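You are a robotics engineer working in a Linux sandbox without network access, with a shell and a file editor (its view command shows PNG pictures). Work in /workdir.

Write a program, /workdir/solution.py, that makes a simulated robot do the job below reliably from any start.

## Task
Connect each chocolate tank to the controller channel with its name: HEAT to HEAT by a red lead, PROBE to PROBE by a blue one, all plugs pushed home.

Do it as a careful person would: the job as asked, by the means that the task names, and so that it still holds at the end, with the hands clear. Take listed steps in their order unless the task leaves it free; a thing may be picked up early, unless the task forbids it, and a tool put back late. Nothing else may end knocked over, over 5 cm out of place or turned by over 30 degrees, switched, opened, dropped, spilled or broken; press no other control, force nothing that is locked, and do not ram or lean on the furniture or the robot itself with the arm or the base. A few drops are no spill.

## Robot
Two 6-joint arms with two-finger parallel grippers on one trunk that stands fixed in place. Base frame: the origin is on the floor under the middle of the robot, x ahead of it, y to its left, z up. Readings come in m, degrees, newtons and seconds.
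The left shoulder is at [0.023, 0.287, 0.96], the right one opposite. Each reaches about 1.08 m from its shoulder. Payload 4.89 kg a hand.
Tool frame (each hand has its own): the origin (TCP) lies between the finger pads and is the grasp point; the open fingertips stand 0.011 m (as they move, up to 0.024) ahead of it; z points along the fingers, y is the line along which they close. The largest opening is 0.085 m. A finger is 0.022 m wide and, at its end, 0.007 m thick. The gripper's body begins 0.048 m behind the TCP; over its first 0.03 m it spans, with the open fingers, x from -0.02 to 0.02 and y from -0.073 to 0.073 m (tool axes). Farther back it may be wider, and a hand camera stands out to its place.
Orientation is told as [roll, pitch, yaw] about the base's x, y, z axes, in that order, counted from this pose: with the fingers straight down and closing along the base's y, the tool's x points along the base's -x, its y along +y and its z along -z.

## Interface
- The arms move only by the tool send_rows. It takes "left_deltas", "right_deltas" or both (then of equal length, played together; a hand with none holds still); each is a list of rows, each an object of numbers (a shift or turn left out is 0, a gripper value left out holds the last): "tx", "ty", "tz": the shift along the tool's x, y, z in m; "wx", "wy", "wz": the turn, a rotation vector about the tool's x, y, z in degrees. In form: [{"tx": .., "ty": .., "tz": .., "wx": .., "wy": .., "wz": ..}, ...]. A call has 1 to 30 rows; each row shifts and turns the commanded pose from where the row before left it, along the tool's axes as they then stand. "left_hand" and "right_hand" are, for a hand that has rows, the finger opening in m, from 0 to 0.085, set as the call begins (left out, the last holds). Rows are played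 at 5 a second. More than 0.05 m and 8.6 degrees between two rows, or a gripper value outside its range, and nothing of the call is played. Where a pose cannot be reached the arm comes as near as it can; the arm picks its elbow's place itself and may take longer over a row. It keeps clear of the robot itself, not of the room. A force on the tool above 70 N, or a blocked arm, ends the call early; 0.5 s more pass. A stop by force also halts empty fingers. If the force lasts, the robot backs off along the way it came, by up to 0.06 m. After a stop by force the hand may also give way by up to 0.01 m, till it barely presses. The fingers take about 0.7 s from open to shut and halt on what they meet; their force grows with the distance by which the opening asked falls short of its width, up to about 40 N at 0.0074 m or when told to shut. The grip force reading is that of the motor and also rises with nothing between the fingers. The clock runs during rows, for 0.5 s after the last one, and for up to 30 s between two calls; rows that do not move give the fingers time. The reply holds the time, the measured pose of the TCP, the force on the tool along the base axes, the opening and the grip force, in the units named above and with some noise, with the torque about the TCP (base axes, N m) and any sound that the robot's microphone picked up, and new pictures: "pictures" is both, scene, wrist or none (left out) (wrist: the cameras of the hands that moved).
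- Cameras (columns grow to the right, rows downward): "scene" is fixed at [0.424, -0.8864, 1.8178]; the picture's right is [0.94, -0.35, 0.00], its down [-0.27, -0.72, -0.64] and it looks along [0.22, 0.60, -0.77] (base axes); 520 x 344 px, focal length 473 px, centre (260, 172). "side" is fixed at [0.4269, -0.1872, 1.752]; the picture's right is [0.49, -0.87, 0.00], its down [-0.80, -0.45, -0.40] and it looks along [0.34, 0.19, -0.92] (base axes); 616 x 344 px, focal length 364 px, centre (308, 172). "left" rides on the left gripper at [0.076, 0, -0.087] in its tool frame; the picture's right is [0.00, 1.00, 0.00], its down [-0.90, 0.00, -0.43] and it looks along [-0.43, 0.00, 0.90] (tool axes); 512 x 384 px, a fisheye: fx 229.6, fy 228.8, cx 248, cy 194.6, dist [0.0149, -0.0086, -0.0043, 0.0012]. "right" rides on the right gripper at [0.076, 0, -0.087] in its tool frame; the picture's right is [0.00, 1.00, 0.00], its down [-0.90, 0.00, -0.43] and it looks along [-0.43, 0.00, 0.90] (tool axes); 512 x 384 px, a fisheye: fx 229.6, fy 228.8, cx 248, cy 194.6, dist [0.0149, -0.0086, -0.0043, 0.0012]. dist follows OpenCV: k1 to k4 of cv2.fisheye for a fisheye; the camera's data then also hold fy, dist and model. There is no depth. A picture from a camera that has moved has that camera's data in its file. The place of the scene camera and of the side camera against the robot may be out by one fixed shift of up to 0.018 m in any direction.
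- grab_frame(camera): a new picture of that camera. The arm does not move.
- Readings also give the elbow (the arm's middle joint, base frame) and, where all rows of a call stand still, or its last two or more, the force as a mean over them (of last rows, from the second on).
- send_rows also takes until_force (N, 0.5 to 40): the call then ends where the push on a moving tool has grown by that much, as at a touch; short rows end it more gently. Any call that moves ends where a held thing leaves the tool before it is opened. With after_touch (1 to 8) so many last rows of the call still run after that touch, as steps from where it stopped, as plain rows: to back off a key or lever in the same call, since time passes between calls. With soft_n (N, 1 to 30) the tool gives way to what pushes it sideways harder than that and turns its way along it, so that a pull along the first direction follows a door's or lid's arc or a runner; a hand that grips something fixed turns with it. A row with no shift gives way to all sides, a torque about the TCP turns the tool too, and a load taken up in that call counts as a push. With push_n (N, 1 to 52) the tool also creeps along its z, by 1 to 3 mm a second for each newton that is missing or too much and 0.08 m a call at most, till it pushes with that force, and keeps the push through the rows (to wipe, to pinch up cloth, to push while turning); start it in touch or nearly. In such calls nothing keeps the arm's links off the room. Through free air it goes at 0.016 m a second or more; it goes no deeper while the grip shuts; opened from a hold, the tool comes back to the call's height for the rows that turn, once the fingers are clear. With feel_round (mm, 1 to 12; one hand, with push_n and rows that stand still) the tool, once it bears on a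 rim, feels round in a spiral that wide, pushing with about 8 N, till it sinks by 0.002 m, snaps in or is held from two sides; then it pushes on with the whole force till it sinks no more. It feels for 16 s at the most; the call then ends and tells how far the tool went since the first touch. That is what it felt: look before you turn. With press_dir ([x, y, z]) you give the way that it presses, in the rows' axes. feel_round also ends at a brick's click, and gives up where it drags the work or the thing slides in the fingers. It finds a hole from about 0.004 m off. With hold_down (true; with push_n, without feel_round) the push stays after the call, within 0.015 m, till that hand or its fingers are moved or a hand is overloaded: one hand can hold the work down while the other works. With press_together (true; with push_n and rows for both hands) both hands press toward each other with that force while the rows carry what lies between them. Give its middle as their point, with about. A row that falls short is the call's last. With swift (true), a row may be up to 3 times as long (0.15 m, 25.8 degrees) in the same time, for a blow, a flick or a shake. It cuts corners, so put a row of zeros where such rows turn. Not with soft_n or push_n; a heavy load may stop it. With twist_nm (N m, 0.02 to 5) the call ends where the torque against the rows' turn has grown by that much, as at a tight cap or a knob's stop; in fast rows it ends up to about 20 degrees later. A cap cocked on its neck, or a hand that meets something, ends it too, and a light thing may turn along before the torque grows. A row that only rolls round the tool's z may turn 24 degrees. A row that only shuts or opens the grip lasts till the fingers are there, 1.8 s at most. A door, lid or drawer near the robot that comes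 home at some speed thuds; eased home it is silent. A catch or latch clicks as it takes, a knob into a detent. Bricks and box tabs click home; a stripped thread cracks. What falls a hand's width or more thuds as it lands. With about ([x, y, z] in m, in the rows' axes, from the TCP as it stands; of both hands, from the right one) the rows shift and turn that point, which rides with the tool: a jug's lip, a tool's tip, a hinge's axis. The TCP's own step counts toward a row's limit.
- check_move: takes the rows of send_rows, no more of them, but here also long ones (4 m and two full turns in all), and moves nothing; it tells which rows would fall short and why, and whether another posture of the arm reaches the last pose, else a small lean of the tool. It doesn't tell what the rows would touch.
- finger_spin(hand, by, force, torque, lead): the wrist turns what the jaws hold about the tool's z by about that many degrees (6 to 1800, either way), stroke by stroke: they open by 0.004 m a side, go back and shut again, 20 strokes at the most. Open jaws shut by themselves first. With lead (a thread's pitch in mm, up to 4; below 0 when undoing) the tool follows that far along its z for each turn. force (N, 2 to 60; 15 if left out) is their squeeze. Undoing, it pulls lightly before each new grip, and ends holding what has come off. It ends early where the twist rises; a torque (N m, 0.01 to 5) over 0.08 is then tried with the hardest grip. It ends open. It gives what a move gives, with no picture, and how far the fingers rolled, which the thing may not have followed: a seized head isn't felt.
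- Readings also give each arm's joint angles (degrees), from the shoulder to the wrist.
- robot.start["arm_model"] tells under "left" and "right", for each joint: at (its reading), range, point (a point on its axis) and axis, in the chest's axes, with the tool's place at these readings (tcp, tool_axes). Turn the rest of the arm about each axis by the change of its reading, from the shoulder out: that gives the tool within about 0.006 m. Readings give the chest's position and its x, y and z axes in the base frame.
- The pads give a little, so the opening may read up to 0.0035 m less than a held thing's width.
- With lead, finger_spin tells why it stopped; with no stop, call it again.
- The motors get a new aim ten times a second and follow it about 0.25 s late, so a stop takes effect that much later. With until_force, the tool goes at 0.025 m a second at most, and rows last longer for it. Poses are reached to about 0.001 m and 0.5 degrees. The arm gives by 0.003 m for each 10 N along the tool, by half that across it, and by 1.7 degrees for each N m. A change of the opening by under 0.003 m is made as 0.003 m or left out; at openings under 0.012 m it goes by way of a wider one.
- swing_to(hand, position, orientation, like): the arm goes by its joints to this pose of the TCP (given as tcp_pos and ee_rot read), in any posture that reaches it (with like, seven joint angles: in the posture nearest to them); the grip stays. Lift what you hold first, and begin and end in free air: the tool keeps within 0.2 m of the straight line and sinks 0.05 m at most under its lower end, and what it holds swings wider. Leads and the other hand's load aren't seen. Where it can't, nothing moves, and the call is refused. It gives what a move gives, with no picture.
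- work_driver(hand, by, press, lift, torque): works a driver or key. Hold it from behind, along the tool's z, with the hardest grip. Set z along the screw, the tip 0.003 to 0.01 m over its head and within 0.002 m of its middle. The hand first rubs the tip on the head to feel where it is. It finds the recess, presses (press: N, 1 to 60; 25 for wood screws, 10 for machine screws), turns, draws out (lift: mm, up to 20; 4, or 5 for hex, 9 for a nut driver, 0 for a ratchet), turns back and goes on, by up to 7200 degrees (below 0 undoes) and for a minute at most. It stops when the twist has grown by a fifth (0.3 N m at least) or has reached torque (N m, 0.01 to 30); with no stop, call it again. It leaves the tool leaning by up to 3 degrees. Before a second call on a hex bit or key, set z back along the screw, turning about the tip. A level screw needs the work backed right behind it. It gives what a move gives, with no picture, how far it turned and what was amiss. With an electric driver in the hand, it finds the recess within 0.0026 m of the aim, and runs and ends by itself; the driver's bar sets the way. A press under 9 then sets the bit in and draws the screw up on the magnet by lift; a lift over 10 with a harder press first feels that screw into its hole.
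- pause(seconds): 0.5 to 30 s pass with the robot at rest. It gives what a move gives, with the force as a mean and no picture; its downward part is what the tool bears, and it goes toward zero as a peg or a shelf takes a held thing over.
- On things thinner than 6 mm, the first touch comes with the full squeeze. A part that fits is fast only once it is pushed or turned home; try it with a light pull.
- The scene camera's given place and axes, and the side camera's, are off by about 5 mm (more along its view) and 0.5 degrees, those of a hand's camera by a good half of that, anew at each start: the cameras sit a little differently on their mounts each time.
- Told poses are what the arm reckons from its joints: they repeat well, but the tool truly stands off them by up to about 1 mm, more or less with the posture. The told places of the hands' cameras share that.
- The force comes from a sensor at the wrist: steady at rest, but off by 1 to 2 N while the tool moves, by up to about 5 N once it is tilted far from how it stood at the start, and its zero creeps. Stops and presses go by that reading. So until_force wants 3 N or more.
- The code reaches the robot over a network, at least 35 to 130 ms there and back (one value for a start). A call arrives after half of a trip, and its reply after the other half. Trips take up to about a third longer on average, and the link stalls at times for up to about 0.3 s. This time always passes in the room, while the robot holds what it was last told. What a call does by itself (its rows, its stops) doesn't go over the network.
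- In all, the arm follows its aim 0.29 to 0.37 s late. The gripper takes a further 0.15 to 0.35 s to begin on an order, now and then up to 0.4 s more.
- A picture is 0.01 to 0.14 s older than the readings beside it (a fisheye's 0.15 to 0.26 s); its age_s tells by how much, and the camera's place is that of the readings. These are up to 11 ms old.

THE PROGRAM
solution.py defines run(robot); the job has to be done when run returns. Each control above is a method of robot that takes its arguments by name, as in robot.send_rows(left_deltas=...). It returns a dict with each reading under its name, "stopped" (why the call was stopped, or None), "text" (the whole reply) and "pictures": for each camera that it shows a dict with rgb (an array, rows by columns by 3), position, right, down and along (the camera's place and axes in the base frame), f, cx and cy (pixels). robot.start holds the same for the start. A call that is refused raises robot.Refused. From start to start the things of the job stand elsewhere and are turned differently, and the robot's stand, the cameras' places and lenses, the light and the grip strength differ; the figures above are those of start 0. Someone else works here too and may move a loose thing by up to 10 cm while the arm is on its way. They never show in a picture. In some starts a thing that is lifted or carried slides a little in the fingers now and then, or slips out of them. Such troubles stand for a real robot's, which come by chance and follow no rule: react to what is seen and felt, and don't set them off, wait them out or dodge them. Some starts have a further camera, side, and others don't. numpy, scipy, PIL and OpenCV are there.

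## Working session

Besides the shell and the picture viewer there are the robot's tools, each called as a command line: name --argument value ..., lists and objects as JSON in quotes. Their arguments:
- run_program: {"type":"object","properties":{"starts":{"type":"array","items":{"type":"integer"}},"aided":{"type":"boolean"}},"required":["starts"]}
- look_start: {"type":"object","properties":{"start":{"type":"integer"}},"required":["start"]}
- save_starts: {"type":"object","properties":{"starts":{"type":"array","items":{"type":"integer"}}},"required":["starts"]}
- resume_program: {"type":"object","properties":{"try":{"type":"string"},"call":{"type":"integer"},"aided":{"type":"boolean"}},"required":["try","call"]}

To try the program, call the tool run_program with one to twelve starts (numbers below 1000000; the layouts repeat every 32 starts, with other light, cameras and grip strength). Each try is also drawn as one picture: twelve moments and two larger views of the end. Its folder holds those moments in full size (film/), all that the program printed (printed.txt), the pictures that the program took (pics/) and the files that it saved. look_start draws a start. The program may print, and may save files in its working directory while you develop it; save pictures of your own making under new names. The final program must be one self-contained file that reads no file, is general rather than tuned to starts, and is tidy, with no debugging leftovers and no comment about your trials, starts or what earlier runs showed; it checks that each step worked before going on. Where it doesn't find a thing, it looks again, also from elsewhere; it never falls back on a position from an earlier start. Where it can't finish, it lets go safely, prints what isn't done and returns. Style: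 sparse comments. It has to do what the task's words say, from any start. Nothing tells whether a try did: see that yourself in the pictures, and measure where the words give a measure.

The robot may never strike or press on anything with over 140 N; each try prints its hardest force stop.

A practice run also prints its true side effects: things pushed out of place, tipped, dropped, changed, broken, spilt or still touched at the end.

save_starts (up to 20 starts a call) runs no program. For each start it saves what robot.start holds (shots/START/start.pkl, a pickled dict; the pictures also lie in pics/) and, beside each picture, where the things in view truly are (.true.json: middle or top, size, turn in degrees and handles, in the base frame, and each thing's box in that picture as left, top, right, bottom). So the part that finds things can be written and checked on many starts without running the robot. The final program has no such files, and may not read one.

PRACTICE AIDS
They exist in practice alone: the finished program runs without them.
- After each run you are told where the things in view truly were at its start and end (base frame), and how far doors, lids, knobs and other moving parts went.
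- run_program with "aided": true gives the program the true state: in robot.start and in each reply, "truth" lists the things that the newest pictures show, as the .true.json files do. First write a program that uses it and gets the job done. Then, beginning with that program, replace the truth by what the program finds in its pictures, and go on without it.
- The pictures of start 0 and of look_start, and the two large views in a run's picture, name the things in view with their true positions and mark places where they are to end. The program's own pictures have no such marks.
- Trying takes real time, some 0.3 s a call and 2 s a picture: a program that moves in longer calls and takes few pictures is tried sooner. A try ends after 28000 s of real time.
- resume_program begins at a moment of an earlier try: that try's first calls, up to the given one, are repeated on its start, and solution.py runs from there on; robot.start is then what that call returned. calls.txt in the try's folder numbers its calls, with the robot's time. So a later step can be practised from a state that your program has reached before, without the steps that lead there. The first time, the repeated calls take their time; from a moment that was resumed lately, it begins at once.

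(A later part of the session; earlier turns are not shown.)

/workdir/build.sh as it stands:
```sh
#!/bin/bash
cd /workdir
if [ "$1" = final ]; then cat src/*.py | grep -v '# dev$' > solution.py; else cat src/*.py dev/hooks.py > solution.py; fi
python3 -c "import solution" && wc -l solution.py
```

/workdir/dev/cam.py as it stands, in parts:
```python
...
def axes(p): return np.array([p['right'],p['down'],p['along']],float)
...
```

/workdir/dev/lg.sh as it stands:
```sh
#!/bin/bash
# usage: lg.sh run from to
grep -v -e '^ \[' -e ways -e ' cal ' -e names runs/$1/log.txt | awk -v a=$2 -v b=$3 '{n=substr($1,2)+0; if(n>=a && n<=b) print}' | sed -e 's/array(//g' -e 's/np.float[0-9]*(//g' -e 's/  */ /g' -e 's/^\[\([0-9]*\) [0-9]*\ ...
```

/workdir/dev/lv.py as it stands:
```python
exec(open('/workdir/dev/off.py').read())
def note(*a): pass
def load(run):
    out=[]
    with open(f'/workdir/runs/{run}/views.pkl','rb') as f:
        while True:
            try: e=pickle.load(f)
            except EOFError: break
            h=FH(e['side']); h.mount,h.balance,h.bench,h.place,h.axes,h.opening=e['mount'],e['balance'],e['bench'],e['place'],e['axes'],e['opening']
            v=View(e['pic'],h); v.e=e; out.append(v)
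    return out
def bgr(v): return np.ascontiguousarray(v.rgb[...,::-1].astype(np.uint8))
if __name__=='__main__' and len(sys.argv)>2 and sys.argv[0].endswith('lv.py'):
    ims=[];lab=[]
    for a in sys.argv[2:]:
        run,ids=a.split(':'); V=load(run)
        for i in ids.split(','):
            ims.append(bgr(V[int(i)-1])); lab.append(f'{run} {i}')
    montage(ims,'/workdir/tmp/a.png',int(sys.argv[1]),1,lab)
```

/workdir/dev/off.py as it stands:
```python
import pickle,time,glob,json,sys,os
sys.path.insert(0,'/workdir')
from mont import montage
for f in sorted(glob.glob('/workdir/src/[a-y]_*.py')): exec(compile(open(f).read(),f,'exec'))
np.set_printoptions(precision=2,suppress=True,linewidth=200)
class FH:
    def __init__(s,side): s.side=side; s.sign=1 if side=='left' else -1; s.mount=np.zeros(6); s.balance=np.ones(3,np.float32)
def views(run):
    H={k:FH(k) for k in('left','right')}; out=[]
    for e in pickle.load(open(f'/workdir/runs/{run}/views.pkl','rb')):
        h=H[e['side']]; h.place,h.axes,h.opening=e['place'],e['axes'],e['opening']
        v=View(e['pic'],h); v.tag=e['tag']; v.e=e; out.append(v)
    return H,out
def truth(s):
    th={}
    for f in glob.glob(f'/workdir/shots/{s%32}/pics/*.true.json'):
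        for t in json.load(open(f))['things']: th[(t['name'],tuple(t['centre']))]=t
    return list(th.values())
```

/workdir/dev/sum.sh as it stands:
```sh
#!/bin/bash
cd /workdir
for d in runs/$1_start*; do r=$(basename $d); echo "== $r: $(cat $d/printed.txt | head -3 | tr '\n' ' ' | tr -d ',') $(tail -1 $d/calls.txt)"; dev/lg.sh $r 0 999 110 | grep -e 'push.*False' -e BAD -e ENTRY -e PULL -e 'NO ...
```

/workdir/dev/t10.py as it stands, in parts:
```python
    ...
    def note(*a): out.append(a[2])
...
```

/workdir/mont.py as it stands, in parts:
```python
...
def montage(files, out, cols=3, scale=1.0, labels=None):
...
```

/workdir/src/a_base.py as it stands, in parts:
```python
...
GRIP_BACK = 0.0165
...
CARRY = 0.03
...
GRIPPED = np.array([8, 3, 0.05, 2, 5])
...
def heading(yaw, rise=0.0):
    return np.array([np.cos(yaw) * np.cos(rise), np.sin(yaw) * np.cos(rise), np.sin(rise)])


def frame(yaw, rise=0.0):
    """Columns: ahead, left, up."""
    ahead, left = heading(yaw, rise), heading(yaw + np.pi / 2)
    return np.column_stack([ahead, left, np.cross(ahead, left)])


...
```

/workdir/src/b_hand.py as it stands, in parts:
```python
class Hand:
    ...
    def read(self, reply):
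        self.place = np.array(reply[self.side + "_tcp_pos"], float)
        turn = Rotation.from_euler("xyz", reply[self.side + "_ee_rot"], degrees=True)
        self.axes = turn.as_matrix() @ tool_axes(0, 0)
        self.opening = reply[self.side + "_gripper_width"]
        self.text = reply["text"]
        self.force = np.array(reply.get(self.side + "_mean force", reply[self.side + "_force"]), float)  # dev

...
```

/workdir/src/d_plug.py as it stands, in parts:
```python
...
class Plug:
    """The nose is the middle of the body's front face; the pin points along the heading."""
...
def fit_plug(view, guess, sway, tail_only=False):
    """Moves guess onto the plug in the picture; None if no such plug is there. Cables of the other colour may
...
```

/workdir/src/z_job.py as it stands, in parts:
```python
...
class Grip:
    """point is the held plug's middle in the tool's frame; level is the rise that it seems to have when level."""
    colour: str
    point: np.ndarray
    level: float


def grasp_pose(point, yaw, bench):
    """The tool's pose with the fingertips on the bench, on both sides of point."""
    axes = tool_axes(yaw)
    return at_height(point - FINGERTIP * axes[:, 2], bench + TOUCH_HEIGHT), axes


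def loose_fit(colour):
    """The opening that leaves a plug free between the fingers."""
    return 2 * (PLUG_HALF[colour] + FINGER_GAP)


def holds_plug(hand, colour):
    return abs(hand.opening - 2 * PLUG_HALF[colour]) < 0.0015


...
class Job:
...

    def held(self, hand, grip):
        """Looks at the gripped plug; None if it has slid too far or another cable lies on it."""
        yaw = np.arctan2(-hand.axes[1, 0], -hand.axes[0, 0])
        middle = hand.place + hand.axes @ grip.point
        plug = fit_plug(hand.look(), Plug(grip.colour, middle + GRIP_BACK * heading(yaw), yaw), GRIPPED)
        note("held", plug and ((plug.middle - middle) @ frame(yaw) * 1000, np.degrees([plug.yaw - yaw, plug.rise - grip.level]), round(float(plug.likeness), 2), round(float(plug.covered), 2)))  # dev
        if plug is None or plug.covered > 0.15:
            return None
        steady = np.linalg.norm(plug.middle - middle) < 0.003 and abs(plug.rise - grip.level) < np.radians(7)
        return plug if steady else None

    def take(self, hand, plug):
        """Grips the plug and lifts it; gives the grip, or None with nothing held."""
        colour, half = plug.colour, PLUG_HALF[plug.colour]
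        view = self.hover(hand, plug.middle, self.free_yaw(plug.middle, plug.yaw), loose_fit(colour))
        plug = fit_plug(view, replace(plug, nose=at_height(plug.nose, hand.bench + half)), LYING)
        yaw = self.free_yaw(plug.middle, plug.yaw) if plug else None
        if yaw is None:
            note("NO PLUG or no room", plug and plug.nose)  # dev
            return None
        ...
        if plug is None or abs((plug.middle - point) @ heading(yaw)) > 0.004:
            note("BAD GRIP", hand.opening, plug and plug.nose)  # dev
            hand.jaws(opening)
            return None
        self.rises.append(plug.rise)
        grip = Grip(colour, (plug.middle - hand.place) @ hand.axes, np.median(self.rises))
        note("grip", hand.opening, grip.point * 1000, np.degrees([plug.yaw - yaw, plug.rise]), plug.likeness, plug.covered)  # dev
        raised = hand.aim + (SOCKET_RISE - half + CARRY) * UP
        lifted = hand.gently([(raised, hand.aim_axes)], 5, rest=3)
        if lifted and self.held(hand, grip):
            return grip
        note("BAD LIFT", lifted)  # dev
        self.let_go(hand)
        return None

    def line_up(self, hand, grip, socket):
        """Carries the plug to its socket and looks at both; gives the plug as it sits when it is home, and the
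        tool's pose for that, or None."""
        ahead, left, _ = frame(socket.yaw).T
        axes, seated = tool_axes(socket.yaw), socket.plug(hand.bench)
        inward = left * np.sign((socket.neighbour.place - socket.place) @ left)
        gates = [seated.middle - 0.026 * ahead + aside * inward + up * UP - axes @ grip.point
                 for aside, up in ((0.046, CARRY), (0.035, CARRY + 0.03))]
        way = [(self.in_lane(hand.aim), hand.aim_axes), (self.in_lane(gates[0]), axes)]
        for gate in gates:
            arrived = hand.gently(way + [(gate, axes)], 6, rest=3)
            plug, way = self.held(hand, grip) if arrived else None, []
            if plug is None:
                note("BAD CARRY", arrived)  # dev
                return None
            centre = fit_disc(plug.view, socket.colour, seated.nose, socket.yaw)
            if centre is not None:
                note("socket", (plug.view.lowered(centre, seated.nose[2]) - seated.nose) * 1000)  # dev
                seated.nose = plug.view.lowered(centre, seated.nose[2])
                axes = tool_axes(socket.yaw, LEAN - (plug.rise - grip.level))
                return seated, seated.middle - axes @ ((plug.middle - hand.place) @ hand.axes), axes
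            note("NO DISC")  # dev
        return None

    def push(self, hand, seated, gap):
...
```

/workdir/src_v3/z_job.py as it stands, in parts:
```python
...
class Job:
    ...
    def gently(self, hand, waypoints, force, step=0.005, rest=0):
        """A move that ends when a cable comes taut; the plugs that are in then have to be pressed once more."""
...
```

run_program --starts '[32,5280,6042,6049,6012,6074,6010,6030,6071,6065,6036,6023]'

```text
start 32: the program ran to its end; ended at 722 s after 335 calls; force stops 0; side effects: none; picture: runs/026_start32/film.png
truly, at the start (base frame, m): red lead middle [0.715, 0.225, 0.743]; red plug middle [0.831, 0.272, 0.747], turned -100.0 degrees; red plug middle [0.81, 0.143, 0.747], turned -100.0 degrees; blue lead middle [0.669, 0.003, 0.743]; blue plug middle [0.758, 0.094, 0.746], turned -75.0 degrees; blue plug middle [0.791, -0.032, 0.746], turned -75.0 degrees; red lead middle [0.672, -0.209, 0.743]; red plug middle [0.781, -0.147, 0.747], turned -92.0 degrees; red plug middle [0.777, -0.277, 0.747], turned -92.0 degrees; blue lead middle [0.637, -0.346, 0.743]; blue plug middle [0.764, -0.331, 0.746], turned -114.0 degrees; blue plug middle [0.711, -0.45, 0.746], turned -114.0 degrees
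truly, at the end (base frame, m): red lead middle [0.759, 0.078, 0.76]; red plug middle [0.852, 0.183, 0.776], turned -91.0 degrees; red plug middle [0.864, -0.012, 0.776], turned -90.0 degrees; blue lead middle [0.757, 0.02, 0.757]; blue plug middle [0.853, 0.112, 0.776], turned -91.0 degrees; blue plug middle [0.867, -0.068, 0.776], turned -90.0 degrees; red lead middle [0.759, -0.227, 0.757]; red plug middle [0.864, -0.132, 0.776], turned -90.0 degrees; red plug middle [0.85, -0.327, 0.776], turned -87.0 degrees; blue lead middle [0.761, -0.292, 0.76]; blue plug middle [0.866, -0.188, 0.776], turned -90.0 degrees; blue plug middle [0.855, -0.397, 0.776], turned -87.0 degrees
filled [1, 1, 1, 1, 1, 1, 1, 1] failures [0, 0, 2, 0, 0, 0, 0, 0]

start 5280: the program ran to its end; ended at 777 s after 376 calls; force stops 0; side effects: none; picture: runs/026_start5280/film.png
truly, at the start (base frame, m): red lead middle [0.715, 0.225, 0.743]; red plug middle [0.831, 0.272, 0.747], turned -100.0 degrees; red plug middle [0.81, 0.143, 0.747], turned -100.0 degrees; blue lead middle [0.669, 0.003, 0.743]; blue plug middle [0.758, 0.094, 0.746], turned -75.0 degrees; blue plug middle [0.791, -0.032, 0.746], turned -75.0 degrees; red lead middle [0.672, -0.209, 0.743]; red plug middle [0.781, -0.147, 0.747], turned -92.0 degrees; red plug middle [0.777, -0.277, 0.747], turned -92.0 degrees; blue lead middle [0.637, -0.346, 0.743]; blue plug middle [0.764, -0.331, 0.746], turned -114.0 degrees; blue plug middle [0.711, -0.45, 0.746], turned -114.0 degrees
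truly, at the end (base frame, m): red lead middle [0.759, 0.079, 0.76]; red plug middle [0.852, 0.182, 0.776], turned -91.0 degrees; red plug middle [0.864, -0.012, 0.776], turned -90.0 degrees; blue lead middle [0.757, 0.016, 0.757]; blue plug middle [0.853, 0.112, 0.776], turned -91.0 degrees; blue plug middle [0.867, -0.068, 0.776], turned -90.0 degrees; red lead middle [0.759, -0.227, 0.757]; red plug middle [0.864, -0.132, 0.776], turned -90.0 degrees; red plug middle [0.85, -0.327, 0.776], turned -88.0 degrees; blue lead middle [0.761, -0.292, 0.76]; blue plug middle [0.866, -0.188, 0.776], turned -90.0 degrees; blue plug middle [0.855, -0.397, 0.776], turned -88.0 degrees
filled [1, 1, 1, 1, 1, 1, 1, 1] failures [0, 0, 4, 0, 0, 0, 0, 0]

start 6042: the program ran to its end; ended at 542 s after 247 calls; force stops 0; side effects: none; picture: runs/026_start6042/film.png
truly, at the start (base frame, m): red lead middle [0.657, 0.108, 0.742]; red plug middle [0.753, 0.189, 0.747], turned -82.0 degrees; red plug middle [0.772, 0.06, 0.747], turned -81.0 degrees; blue lead middle [0.723, -0.006, 0.743]; blue plug middle [0.848, 0.04, 0.746], turned -105.0 degrees; blue plug middle [0.814, -0.085, 0.746], turned -105.0 degrees; red lead middle [0.729, -0.261, 0.743]; red plug middle [0.836, -0.194, 0.747], turned -89.0 degrees; red plug middle [0.837, -0.324, 0.747], turned -89.0 degrees; blue lead middle [0.723, -0.405, 0.743]; blue plug middle [0.845, -0.368, 0.746], turned -104.0 degrees; blue plug middle [0.814, -0.494, 0.746], turned -104.0 degrees
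truly, at the end (base frame, m): red lead middle [0.795, 0.035, 0.759]; red plug middle [0.892, 0.136, 0.776], turned -85.0 degrees; red plug middle [0.899, -0.057, 0.776], turned -91.0 degrees; blue lead middle [0.797, -0.035, 0.758]; blue plug middle [0.9, 0.066, 0.776], turned -85.0 degrees; blue plug middle [0.9, -0.113, 0.776], turned -91.0 degrees; red lead middle [0.791, -0.263, 0.757]; red plug middle [0.898, -0.177, 0.776], turned -90.0 degrees; red plug middle [0.886, -0.354, 0.776], turned -88.0 degrees; blue lead middle [0.793, -0.328, 0.76]; blue plug middle [0.9, -0.233, 0.776], turned -90.0 degrees; blue plug middle [0.891, -0.424, 0.776], turned -88.0 degrees
filled [1, 1, 1, 1, 1, 1, 1, 1] failures [0, 0, 0, 0, 0, 0, 0, 0]

start 6049: the program ran to its end; ended at 517 s after 251 calls; force stops 0; side effects: none; picture: runs/026_start6049/film.png
truly, at the start (base frame, m): red lead middle [0.641, 0.257, 0.743]; red plug middle [0.766, 0.26, 0.747], turned -120.0 degrees; red plug middle [0.701, 0.147, 0.747], turned -120.0 degrees; blue lead middle [0.686, 0.064, 0.743]; blue plug middle [0.786, 0.142, 0.746], turned -83.0 degrees; blue plug middle [0.802, 0.013, 0.746], turned -83.0 degrees; red lead middle [0.679, -0.066, 0.743]; red plug middle [0.804, -0.056, 0.747], turned -117.0 degrees; red plug middle [0.745, -0.172, 0.747], turned -117.0 degrees; blue lead middle [0.67, -0.289, 0.743]; blue plug middle [0.796, -0.276, 0.746], turned -115.0 degrees; blue plug middle [0.741, -0.394, 0.746], turned -115.0 degrees
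truly, at the end (base frame, m): red lead middle [0.744, 0.139, 0.758]; red plug middle [0.847, 0.24, 0.776], turned -85.0 degrees; red plug middle [0.839, 0.042, 0.776], turned -90.0 degrees; blue lead middle [0.745, 0.078, 0.758]; blue plug middle [0.856, 0.171, 0.776], turned -85.0 degrees; blue plug middle [0.841, -0.014, 0.776], turned -90.0 degrees; red lead middle [0.742, -0.18, 0.757]; red plug middle [0.839, -0.078, 0.776], turned -90.0 degrees; red plug middle [0.84, -0.285, 0.776], turned -90.0 degrees; blue lead middle [0.743, -0.246, 0.759]; blue plug middle [0.841, -0.135, 0.776], turned -89.0 degrees; blue plug middle [0.841, -0.355, 0.776], turned -91.0 degrees
filled [1, 1, 1, 1, 1, 1, 1, 1] failures [0, 0, 0, 0, 0, 0, 0, 0]

start 6012: the program ran to its end; ended at 514 s after 249 calls; force stops 0; side effects: none; picture: runs/026_start6012/film.png
truly, at the start (base frame, m): red lead middle [0.67, -0.002, 0.744]; red plug middle [0.753, 0.091, 0.747], turned -74.0 degrees; red plug middle [0.792, -0.034, 0.747], turned -74.0 degrees; blue lead middle [0.702, -0.036, 0.743]; blue plug middle [0.802, 0.041, 0.746], turned -84.0 degrees; blue plug middle [0.819, -0.088, 0.746], turned -83.0 degrees; red lead middle [0.687, -0.273, 0.743]; red plug middle [0.799, -0.215, 0.747], turned -94.0 degrees; red plug middle [0.79, -0.344, 0.747], turned -94.0 degrees; blue lead middle [0.693, -0.462, 0.743]; blue plug middle [0.813, -0.419, 0.746], turned -101.0 degrees; blue plug middle [0.789, -0.546, 0.746], turned -101.0 degrees
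truly, at the end (base frame, m): red lead middle [0.752, 0.035, 0.76]; red plug middle [0.837, 0.144, 0.776], turned -90.0 degrees; red plug middle [0.86, -0.07, 0.776], turned -93.0 degrees; blue lead middle [0.749, -0.029, 0.757]; blue plug middle [0.839, 0.075, 0.776], turned -91.0 degrees; blue plug middle [0.86, -0.126, 0.776], turned -93.0 degrees; red lead middle [0.757, -0.287, 0.757]; red plug middle [0.855, -0.191, 0.776], turned -92.0 degrees; red plug middle [0.855, -0.39, 0.776], turned -92.0 degrees; blue lead middle [0.756, -0.35, 0.759]; blue plug middle [0.855, -0.246, 0.776], turned -92.0 degrees; blue plug middle [0.855, -0.46, 0.776], turned -91.0 degrees
filled [1, 1, 1, 1, 1, 1, 1, 1] failures [0, 0, 0, 0, 0, 0, 0, 0]

start 6074: the program ran to its end; ended at 512 s after 250 calls; force stops 0; side effects: none; picture: runs/026_start6074/film.png
truly, at the start (base frame, m): red lead middle [0.657, 0.109, 0.742]; red plug middle [0.753, 0.189, 0.747], turned -82.0 degrees; red plug middle [0.772, 0.06, 0.747], turned -81.0 degrees; blue lead middle [0.723, -0.005, 0.743]; blue plug middle [0.848, 0.04, 0.746], turned -105.0 degrees; blue plug middle [0.814, -0.085, 0.746], turned -105.0 degrees; red lead middle [0.73, -0.26, 0.743]; red plug middle [0.836, -0.194, 0.747], turned -89.0 degrees; red plug middle [0.838, -0.324, 0.747], turned -89.0 degrees; blue lead middle [0.723, -0.405, 0.743]; blue plug middle [0.845, -0.367, 0.746], turned -104.0 degrees; blue plug middle [0.815, -0.494, 0.746], turned -104.0 degrees
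truly, at the end (base frame, m): red lead middle [0.795, 0.035, 0.759]; red plug middle [0.891, 0.136, 0.776], turned -85.0 degrees; red plug middle [0.899, -0.056, 0.776], turned -91.0 degrees; blue lead middle [0.797, -0.035, 0.758]; blue plug middle [0.9, 0.067, 0.776], turned -85.0 degrees; blue plug middle [0.9, -0.112, 0.776], turned -91.0 degrees; red lead middle [0.791, -0.263, 0.757]; red plug middle [0.898, -0.177, 0.776], turned -90.0 degrees; red plug middle [0.886, -0.354, 0.776], turned -88.0 degrees; blue lead middle [0.793, -0.328, 0.76]; blue plug middle [0.9, -0.233, 0.776], turned -90.0 degrees; blue plug middle [0.891, -0.423, 0.776], turned -88.0 degrees
filled [1, 1, 1, 1, 1, 1, 1, 1] failures [0, 0, 0, 0, 0, 0, 0, 0]

start 6010: the program ran to its end; ended at 535 s after 250 calls; force stops 0; side effects: none; picture: runs/026_start6010/film.png
truly, at the start (base frame, m): red lead middle [0.657, 0.108, 0.742]; red plug middle [0.753, 0.189, 0.747], turned -82.0 degrees; red plug middle [0.772, 0.06, 0.747], turned -81.0 degrees; blue lead middle [0.723, -0.006, 0.743]; blue plug middle [0.848, 0.04, 0.746], turned -105.0 degrees; blue plug middle [0.814, -0.085, 0.746], turned -105.0 degrees; red lead middle [0.729, -0.261, 0.743]; red plug middle [0.836, -0.194, 0.747], turned -89.0 degrees; red plug middle [0.837, -0.324, 0.747], turned -89.0 degrees; blue lead middle [0.723, -0.405, 0.743]; blue plug middle [0.845, -0.368, 0.746], turned -104.0 degrees; blue plug middle [0.814, -0.494, 0.746], turned -104.0 degrees
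truly, at the end (base frame, m): red lead middle [0.795, 0.035, 0.759]; red plug middle [0.892, 0.136, 0.776], turned -85.0 degrees; red plug middle [0.898, -0.057, 0.776], turned -91.0 degrees; blue lead middle [0.797, -0.035, 0.758]; blue plug middle [0.9, 0.066, 0.776], turned -85.0 degrees; blue plug middle [0.9, -0.113, 0.776], turned -91.0 degrees; red lead middle [0.791, -0.263, 0.757]; red plug middle [0.898, -0.177, 0.776], turned -90.0 degrees; red plug middle [0.886, -0.354, 0.776], turned -88.0 degrees; blue lead middle [0.793, -0.328, 0.76]; blue plug middle [0.899, -0.233, 0.776], turned -90.0 degrees; blue plug middle [0.891, -0.424, 0.776], turned -88.0 degrees
filled [1, 1, 1, 1, 1, 1, 1, 1] failures [0, 0, 0, 0, 0, 0, 0, 0]

start 6030: the program ran to its end; ended at 526 s after 258 calls; force stops 0; side effects: none; picture: runs/026_start6030/film.png
truly, at the start (base frame, m): red lead middle [0.64, 0.188, 0.743]; red plug middle [0.71, 0.292, 0.747], turned -65.0 degrees; red plug middle [0.765, 0.174, 0.747], turned -65.0 degrees; blue lead middle [0.658, 0.032, 0.743]; blue plug middle [0.746, 0.124, 0.746], turned -74.0 degrees; blue plug middle [0.782, -0.001, 0.746], turned -74.0 degrees; red lead middle [0.696, -0.178, 0.743]; red plug middle [0.807, -0.12, 0.747], turned -94.0 degrees; red plug middle [0.798, -0.25, 0.747], turned -94.0 degrees; blue lead middle [0.723, -0.399, 0.743]; blue plug middle [0.816, -0.313, 0.746], turned -78.0 degrees; blue plug middle [0.843, -0.44, 0.746], turned -78.0 degrees
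truly, at the end (base frame, m): red lead middle [0.746, 0.129, 0.758]; red plug middle [0.848, 0.218, 0.775], turned -84.0 degrees; red plug middle [0.849, 0.047, 0.776], turned -92.0 degrees; blue lead middle [0.748, 0.069, 0.758]; blue plug middle [0.858, 0.148, 0.776], turned -84.0 degrees; blue plug middle [0.849, -0.009, 0.776], turned -92.0 degrees; red lead middle [0.758, -0.178, 0.757]; red plug middle [0.845, -0.073, 0.776], turned -92.0 degrees; red plug middle [0.864, -0.28, 0.776], turned -90.0 degrees; blue lead middle [0.759, -0.242, 0.759]; blue plug middle [0.845, -0.129, 0.776], turned -92.0 degrees; blue plug middle [0.866, -0.35, 0.776], turned -90.0 degrees
filled [1, 1, 1, 1, 1, 1, 1, 1] failures [0, 0, 0, 0, 0, 0, 0, 0]

start 6071: the program ran to its end; ended at 550 s after 254 calls; force stops 0; side effects: none; picture: runs/026_start6071/film.png
truly, at the start (base frame, m): red lead middle [0.7, 0.437, 0.743]; red plug middle [0.821, 0.469, 0.747], turned -107.0 degrees; red plug middle [0.784, 0.344, 0.747], turned -107.0 degrees; blue lead middle [0.675, 0.127, 0.744]; blue plug middle [0.773, 0.209, 0.746], turned -81.0 degrees; blue plug middle [0.793, 0.08, 0.746], turned -81.0 degrees; red lead middle [0.683, 0.104, 0.743]; red plug middle [0.806, 0.135, 0.747], turned -107.0 degrees; red plug middle [0.766, 0.011, 0.747], turned -108.0 degrees; blue lead middle [0.638, -0.255, 0.743]; blue plug middle [0.723, -0.16, 0.746], turned -72.0 degrees; blue plug middle [0.762, -0.284, 0.746], turned -72.0 degrees
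truly, at the end (base frame, m): red lead middle [0.753, 0.245, 0.769]; red plug middle [0.851, 0.342, 0.776], turned -93.0 degrees; red plug middle [0.853, 0.138, 0.776], turned -95.0 degrees; blue lead middle [0.764, 0.147, 0.763]; blue plug middle [0.849, 0.272, 0.776], turned -93.0 degrees; blue plug middle [0.851, 0.081, 0.776], turned -93.0 degrees; red lead middle [0.77, -0.054, 0.76]; red plug middle [0.844, 0.018, 0.776], turned -95.0 degrees; red plug middle [0.864, -0.18, 0.776], turned -90.0 degrees; blue lead middle [0.757, -0.146, 0.757]; blue plug middle [0.842, -0.038, 0.776], turned -94.0 degrees; blue plug middle [0.866, -0.25, 0.776], turned -90.0 degrees
filled [1, 1, 1, 1, 1, 1, 1, 1] failures [0, 0, 0, 0, 0, 0, 0, 0]

start 6065: the program ran to its end; ended at 533 s after 260 calls; force stops 0; side effects: none; picture: runs/026_start6065/film.png
truly, at the start (base frame, m): red lead middle [0.622, 0.274, 0.743]; red plug middle [0.725, 0.344, 0.747], turned -87.0 degrees; red plug middle [0.732, 0.215, 0.747], turned -87.0 degrees; blue lead middle [0.691, 0.142, 0.743]; blue plug middle [0.804, 0.215, 0.746], turned -94.0 degrees; blue plug middle [0.795, 0.086, 0.746], turned -94.0 degrees; red lead middle [0.654, -0.062, 0.743]; red plug middle [0.778, -0.043, 0.747], turned -112.0 degrees; red plug middle [0.729, -0.163, 0.747], turned -112.0 degrees; blue lead middle [0.696, -0.288, 0.743]; blue plug middle [0.803, -0.22, 0.746], turned -88.0 degrees; blue plug middle [0.808, -0.35, 0.746], turned -88.0 degrees
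truly, at the end (base frame, m): red lead middle [0.744, 0.182, 0.757]; red plug middle [0.848, 0.287, 0.776], turned -82.0 degrees; red plug middle [0.837, 0.087, 0.776], turned -87.0 degrees; blue lead middle [0.751, 0.11, 0.758]; blue plug middle [0.86, 0.218, 0.776], turned -82.0 degrees; blue plug middle [0.842, 0.031, 0.776], turned -87.0 degrees; red lead middle [0.748, -0.125, 0.757]; red plug middle [0.843, -0.033, 0.776], turned -87.0 degrees; red plug middle [0.854, -0.21, 0.776], turned -89.0 degrees; blue lead middle [0.751, -0.188, 0.759]; blue plug middle [0.849, -0.089, 0.776], turned -87.0 degrees; blue plug middle [0.858, -0.28, 0.776], turned -89.0 degrees
filled [1, 1, 1, 1, 1, 1, 1, 1] failures [0, 0, 0, 0, 0, 0, 0, 0]

start 6036: the program ran to its end; ended at 759 s after 353 calls; force stops 0; side effects: none; picture: runs/026_start6036/film.png
truly, at the start (base frame, m): red lead middle [0.772, 0.365, 0.743]; red plug middle [0.897, 0.356, 0.747], turned -125.0 degrees; red plug middle [0.821, 0.25, 0.747], turned -125.0 degrees; blue lead middle [0.669, -0.084, 0.743]; blue plug middle [0.749, 0.002, 0.746], turned -81.0 degrees; blue plug middle [0.8, -0.121, 0.746], turned -76.0 degrees; red lead middle [0.681, -0.088, 0.744]; red plug middle [0.809, -0.066, 0.747], turned -111.0 degrees; red plug middle [0.752, -0.187, 0.747], turned -110.0 degrees; blue lead middle [0.731, -0.45, 0.743]; blue plug middle [0.811, -0.352, 0.746], turned -70.0 degrees; blue plug middle [0.856, -0.474, 0.746], turned -70.0 degrees
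truly, at the end (base frame, m): red lead middle [0.754, 0.15, 0.757]; red plug middle [0.864, 0.25, 0.776], turned -90.0 degrees; red plug middle [0.837, 0.044, 0.776], turned -87.0 degrees; blue lead middle [0.754, 0.083, 0.757]; blue plug middle [0.867, 0.179, 0.776], turned -90.0 degrees; blue plug middle [0.842, -0.012, 0.776], turned -87.0 degrees; red lead middle [0.745, -0.159, 0.757]; red plug middle [0.843, -0.076, 0.776], turned -87.0 degrees; red plug middle [0.854, -0.238, 0.776], turned -93.0 degrees; blue lead middle [0.745, -0.221, 0.759]; blue plug middle [0.847, -0.132, 0.776], turned -87.0 degrees; blue plug middle [0.852, -0.308, 0.776], turned -93.0 degrees
filled [1, 1, 1, 1, 1, 1, 1, 1] failures [0, 0, 0, 0, 2, 0, 0, 0]

start 6023: the program ran to its end; ended at 902 s after 415 calls; force stops 0; side effects: none; picture: runs/026_start6023/film.png
truly, at the start (base frame, m): red lead middle [0.699, 0.302, 0.743]; red plug middle [0.81, 0.36, 0.747], turned -93.0 degrees; red plug middle [0.802, 0.23, 0.747], turned -93.0 degrees; blue lead middle [0.673, 0.055, 0.743]; blue plug middle [0.783, 0.12, 0.746], turned -90.0 degrees; blue plug middle [0.783, -0.01, 0.746], turned -90.0 degrees; red lead middle [0.664, -0.076, 0.743]; red plug middle [0.788, -0.058, 0.747], turned -113.0 degrees; red plug middle [0.738, -0.178, 0.747], turned -113.0 degrees; blue lead middle [0.685, -0.348, 0.743]; blue plug middle [0.81, -0.32, 0.746], turned -108.0 degrees; blue plug middle [0.77, -0.444, 0.746], turned -108.0 degrees
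truly, at the end (base frame, m): red lead middle [0.759, 0.152, 0.759]; red plug middle [0.864, 0.25, 0.776], turned -90.0 degrees; red plug middle [0.849, 0.045, 0.776], turned -93.0 degrees; blue lead middle [0.756, 0.09, 0.758]; blue plug middle [0.867, 0.18, 0.776], turned -90.0 degrees; blue plug middle [0.849, -0.012, 0.776], turned -93.0 degrees; red lead middle [0.742, -0.16, 0.757]; red plug middle [0.844, -0.075, 0.776], turned -93.0 degrees; red plug middle [0.844, -0.25, 0.776], turned -92.0 degrees; blue lead middle [0.745, -0.235, 0.759]; blue plug middle [0.843, -0.132, 0.776], turned -92.0 degrees; blue plug middle [0.844, -0.32, 0.776], turned -92.0 degrees
filled [1, 1, 1, 1, 1, 1, 1, 1] failures [0, 0, 0, 2, 0, 4, 0, 0]
```

```bash
cd /workdir && ls runs/026_start6071/film; dev/sum.sh 026 9 | sed -e 's/\[[0-9]*\] PRESS[^;]*;\[[0-9]*\] push[^;]*;//g' | cut -c1-330; python3 - <<'E'
exec(open('/workdir/dev/lv.py').read().split("if __name__")[0])
V=load('026_start6071'); n=len(V); print(n)
montage([bgr(V[i]) for i in (16,n-4,n-3,n-2)],'/workdir/tmp/a.png',2,1,['17','a','b','c'])
E
```

```text
00_0s.png
01_25s.png
02_49s.png
03_70s.png
04_102s.png
05_138s.png
06_171s.png
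07_226s.png
08_298s.png
09_353s.png
10_445s.png
11_550s.png
== 026_start32: filled [1 1 1 1 1 1 1 1] failures [0 0 2 0 0 0 0 0]  335 722.1 s send_rows
[57] BAD LIFT True;[60] PULL [680.08 98.71 742.14] -39.454;[77] PRESS 0.000 0.012;
== 026_start5280: filled [1 1 1 1 1 1 1 1] failures [0 0 4 0 0 0 0 0]  376 777.4 s send_rows
[57] BAD LIFT True;[60] PULL [762.34 112.61 750.42] 31.088;[60] BLOCKED;[63] ENTRY [-0. -6. 0.];[69] ENTRY [0. 0. 0.];[71] BAD LIFT True;[74] PULL [686.87 92.13 742.42] -30.099;
== 026_start6010: filled [1 1 1 1 1 1 1 1] failures [0 0 0 0 0 0 0 0]  250 534.9 s send_rows
[25] ENTRY [0. 0. 0.];
== 026_start6012: filled [1 1 1 1 1 1 1 1] failures [0 0 0 0 0 0 0 0]  249 514.3 s send_rows

== 026_start6023: filled [1 1 1 1 1 1 1 1] failures [0 0 0 2 0 4 0 0]  415 901.5 s send_rows
[21] BAD LIFT True;[42] PULL [736.34 -12.18 741.3 ] -0.002;[63] ENTRY [-4. 8. 0.];[64] BAD GRIP 0.011 [ 0.82 -0.33 0.74];[67] PULL [ 762.42 -309.1 741.3 ] -4.995;[78] BAD LIFT True;[81] PULL [ 724.49 -312.46 741.3 ] 2.455;
== 026_start6030: filled [1 1 1 1 1 1 1 1] failures [0 0 0 0 0 0 0 0]  258 526.3 s send_rows

== 026_start6036: filled [1 1 1 1 1 1 1 1] failures [0 0 0 0 2 0 0 0]  353 758.7 s send_rows
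[51] ENTRY [0. 0. 0.];[53] BAD LIFT True;[68] PULL [729.26 -43.77 745.69] 46.647;
== 026_start6042: filled [1 1 1 1 1 1 1 1] failures [0 0 0 0 0 0 0 0]  247 542.0 s send_rows

== 026_start6049: filled [1 1 1 1 1 1 1 1] failures [0 0 0 0 0 0 0 0]  251 517.0 s send_rows
[31] ENTRY [-6. 10. 0.];[61] ENTRY [ 4. -6. 0.];
== 026_start6065: filled [1 1 1 1 1 1 1 1] failures [0 0 0 0 0 0 0 0]  260 532.5 s send_rows
[37] ENTRY [0. 4. 0.];
== 026_start6071: filled [1 1 1 1 1 1 1 1] failures [0 0 0 0 0 0 0 0]  254 549.5 s send_rows
[55] ENTRY [-4. -6. 0.];
== 026_start6074: filled [1 1 1 1 1 1 1 1] failures [0 0 0 0 0 0 0 0]  250 512.0 s send_rows
[25] ENTRY [0. 0. 0.];
68
```

View /workdir/tmp/a.png

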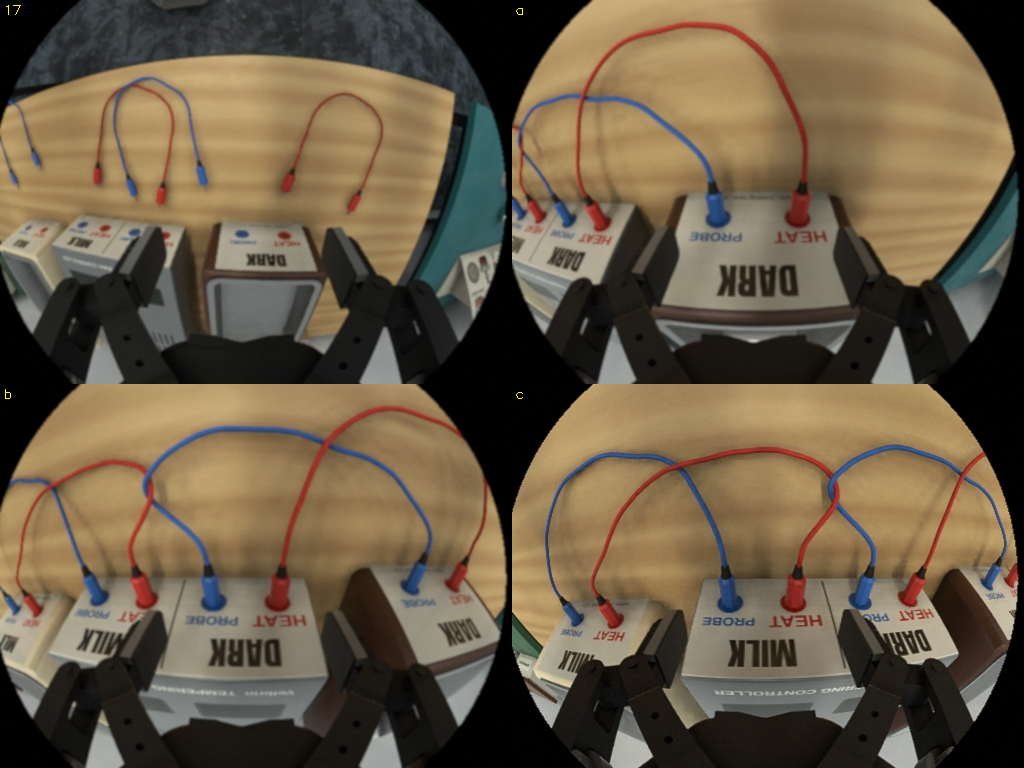

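```bash
cd /workdir && python3 dev/lv.py 3 020_start39:49,50,51 020_start44:31,32,33 026_start32:55,56,57
```

```text
(no output)
```

View /workdir/tmp/a.png

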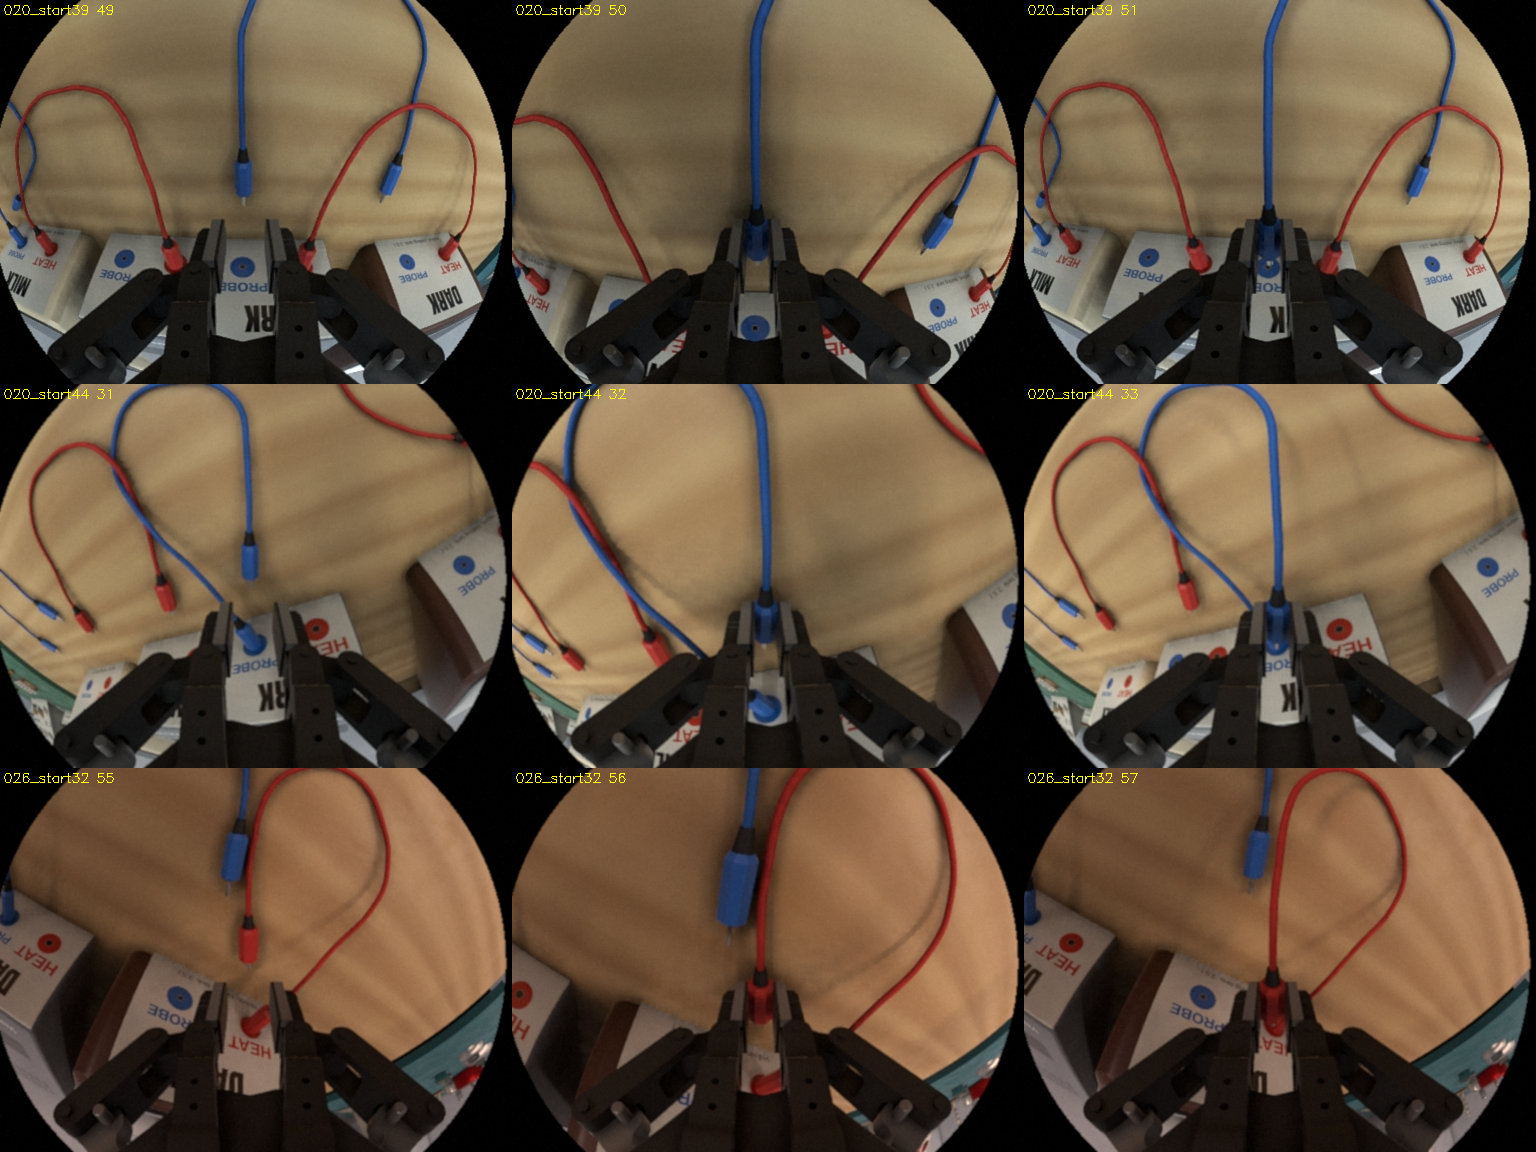

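```bash
cd /workdir && python3 - <<'E'
def sub(path, old, new):
    s=open(path).read(); assert s.count(old)==1,(path,old,s.count(old)); open(path,'w').write(s.replace(old,new))
Z='src/z_job.py'
sub(Z,'''    level: float

''','''    level: float

    def middle(self, hand):
        return hand.place + hand.axes @ self.point

    def look(self, hand):
        """The plug as it now lies in the fingers; None if it is gone or another cable lies on it."""
        yaw = np.arctan2(-hand.axes[1, 0], -hand.axes[0, 0])
        plug = fit_plug(hand.look(), Plug(self.colour, self.middle(hand) + GRIP_BACK * heading(yaw), yaw), GRIPPED)
        note("held", plug and ((plug.middle - self.middle(hand)) @ frame(yaw) * 1000, np.degrees([plug.yaw - yaw, plug.rise - self.level]), round(float(plug.likeness), 2), round(float(plug.covered), 2)))  # dev
        return plug if plug is not None and plug.covered < 0.15 and holds_plug(hand, self.colour) else None

    def has_slid(self, hand, plug):
        return np.linalg.norm(plug.middle - self.middle(hand)) > 0.003 or abs(plug.rise - self.level) > np.radians(7)

''')
s=open(Z).read()
a=s.index('    def held(self, hand, grip):'); b=s.index('    def take(self, hand, plug):')
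s=s[:a]+s[b:]; open(Z,'w').write(s)
sub(Z,'''        lifted = hand.gently([(raised, hand.aim_axes)], 5, rest=3)
        if lifted and self.held(hand, grip):
            return grip
        note("BAD LIFT", lifted)  # dev
''','''        if hand.gently([(raised, hand.aim_axes)], 5, rest=3) and grip.look(hand):
            return grip
        note("BAD LIFT", (hand.place - raised) * 1000)  # dev
''')
sub(Z,'''            arrived = hand.gently(way + [(gate, axes)], 6, rest=3)
            plug, way = self.held(hand, grip) if arrived else None, []
            if plug is None:
                note("BAD CARRY", arrived)  # dev
                return None
''','''            plug = grip.look(hand) if hand.gently(way + [(gate, axes)], 6, rest=3) else None
            if plug is None or grip.has_slid(hand, plug):
                note("BAD CARRY", (hand.place - gate) * 1000)  # dev
                return None
''')
sub(Z,'''            note("NO DISC")  # dev
''','''            note("NO DISC")  # dev
            way = []
''')
E
./build.sh; grep -h ' grip ' runs/02[06]_*/log.txt | awk '{print $4}' | sort -n | uniq -c | awk '{printf "%s:%s ",$2,$1}'; python3 - <<'E'
import pickle,glob,numpy as np
o=[]
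for f in sorted(glob.glob('/workdir/runs/026_*/views.pkl'))[:12]:
    with open(f,'rb') as fh:
        while True:
            try: e=pickle.load(fh)
            except EOFError: break
            if e['opening']<0.02: o.append(round(e['opening']*1e4))
print(np.unique(o,return_counts=True))
E
```

```text
1122 solution.py
0.0127:27 0.0128:40 0.0129:16 0.013:8 0.0132:2 0.0133:6 0.0147:16 0.0148:59 0.0149:16 0.015:4 0.0151:1 0.016:1 (array([116, 127, 128, 129, 130, 132, 133, 147, 148, 149, 150]), array([ 1, 36, 60, 24, 24,  1,  3, 26, 78, 36, 12]))
```

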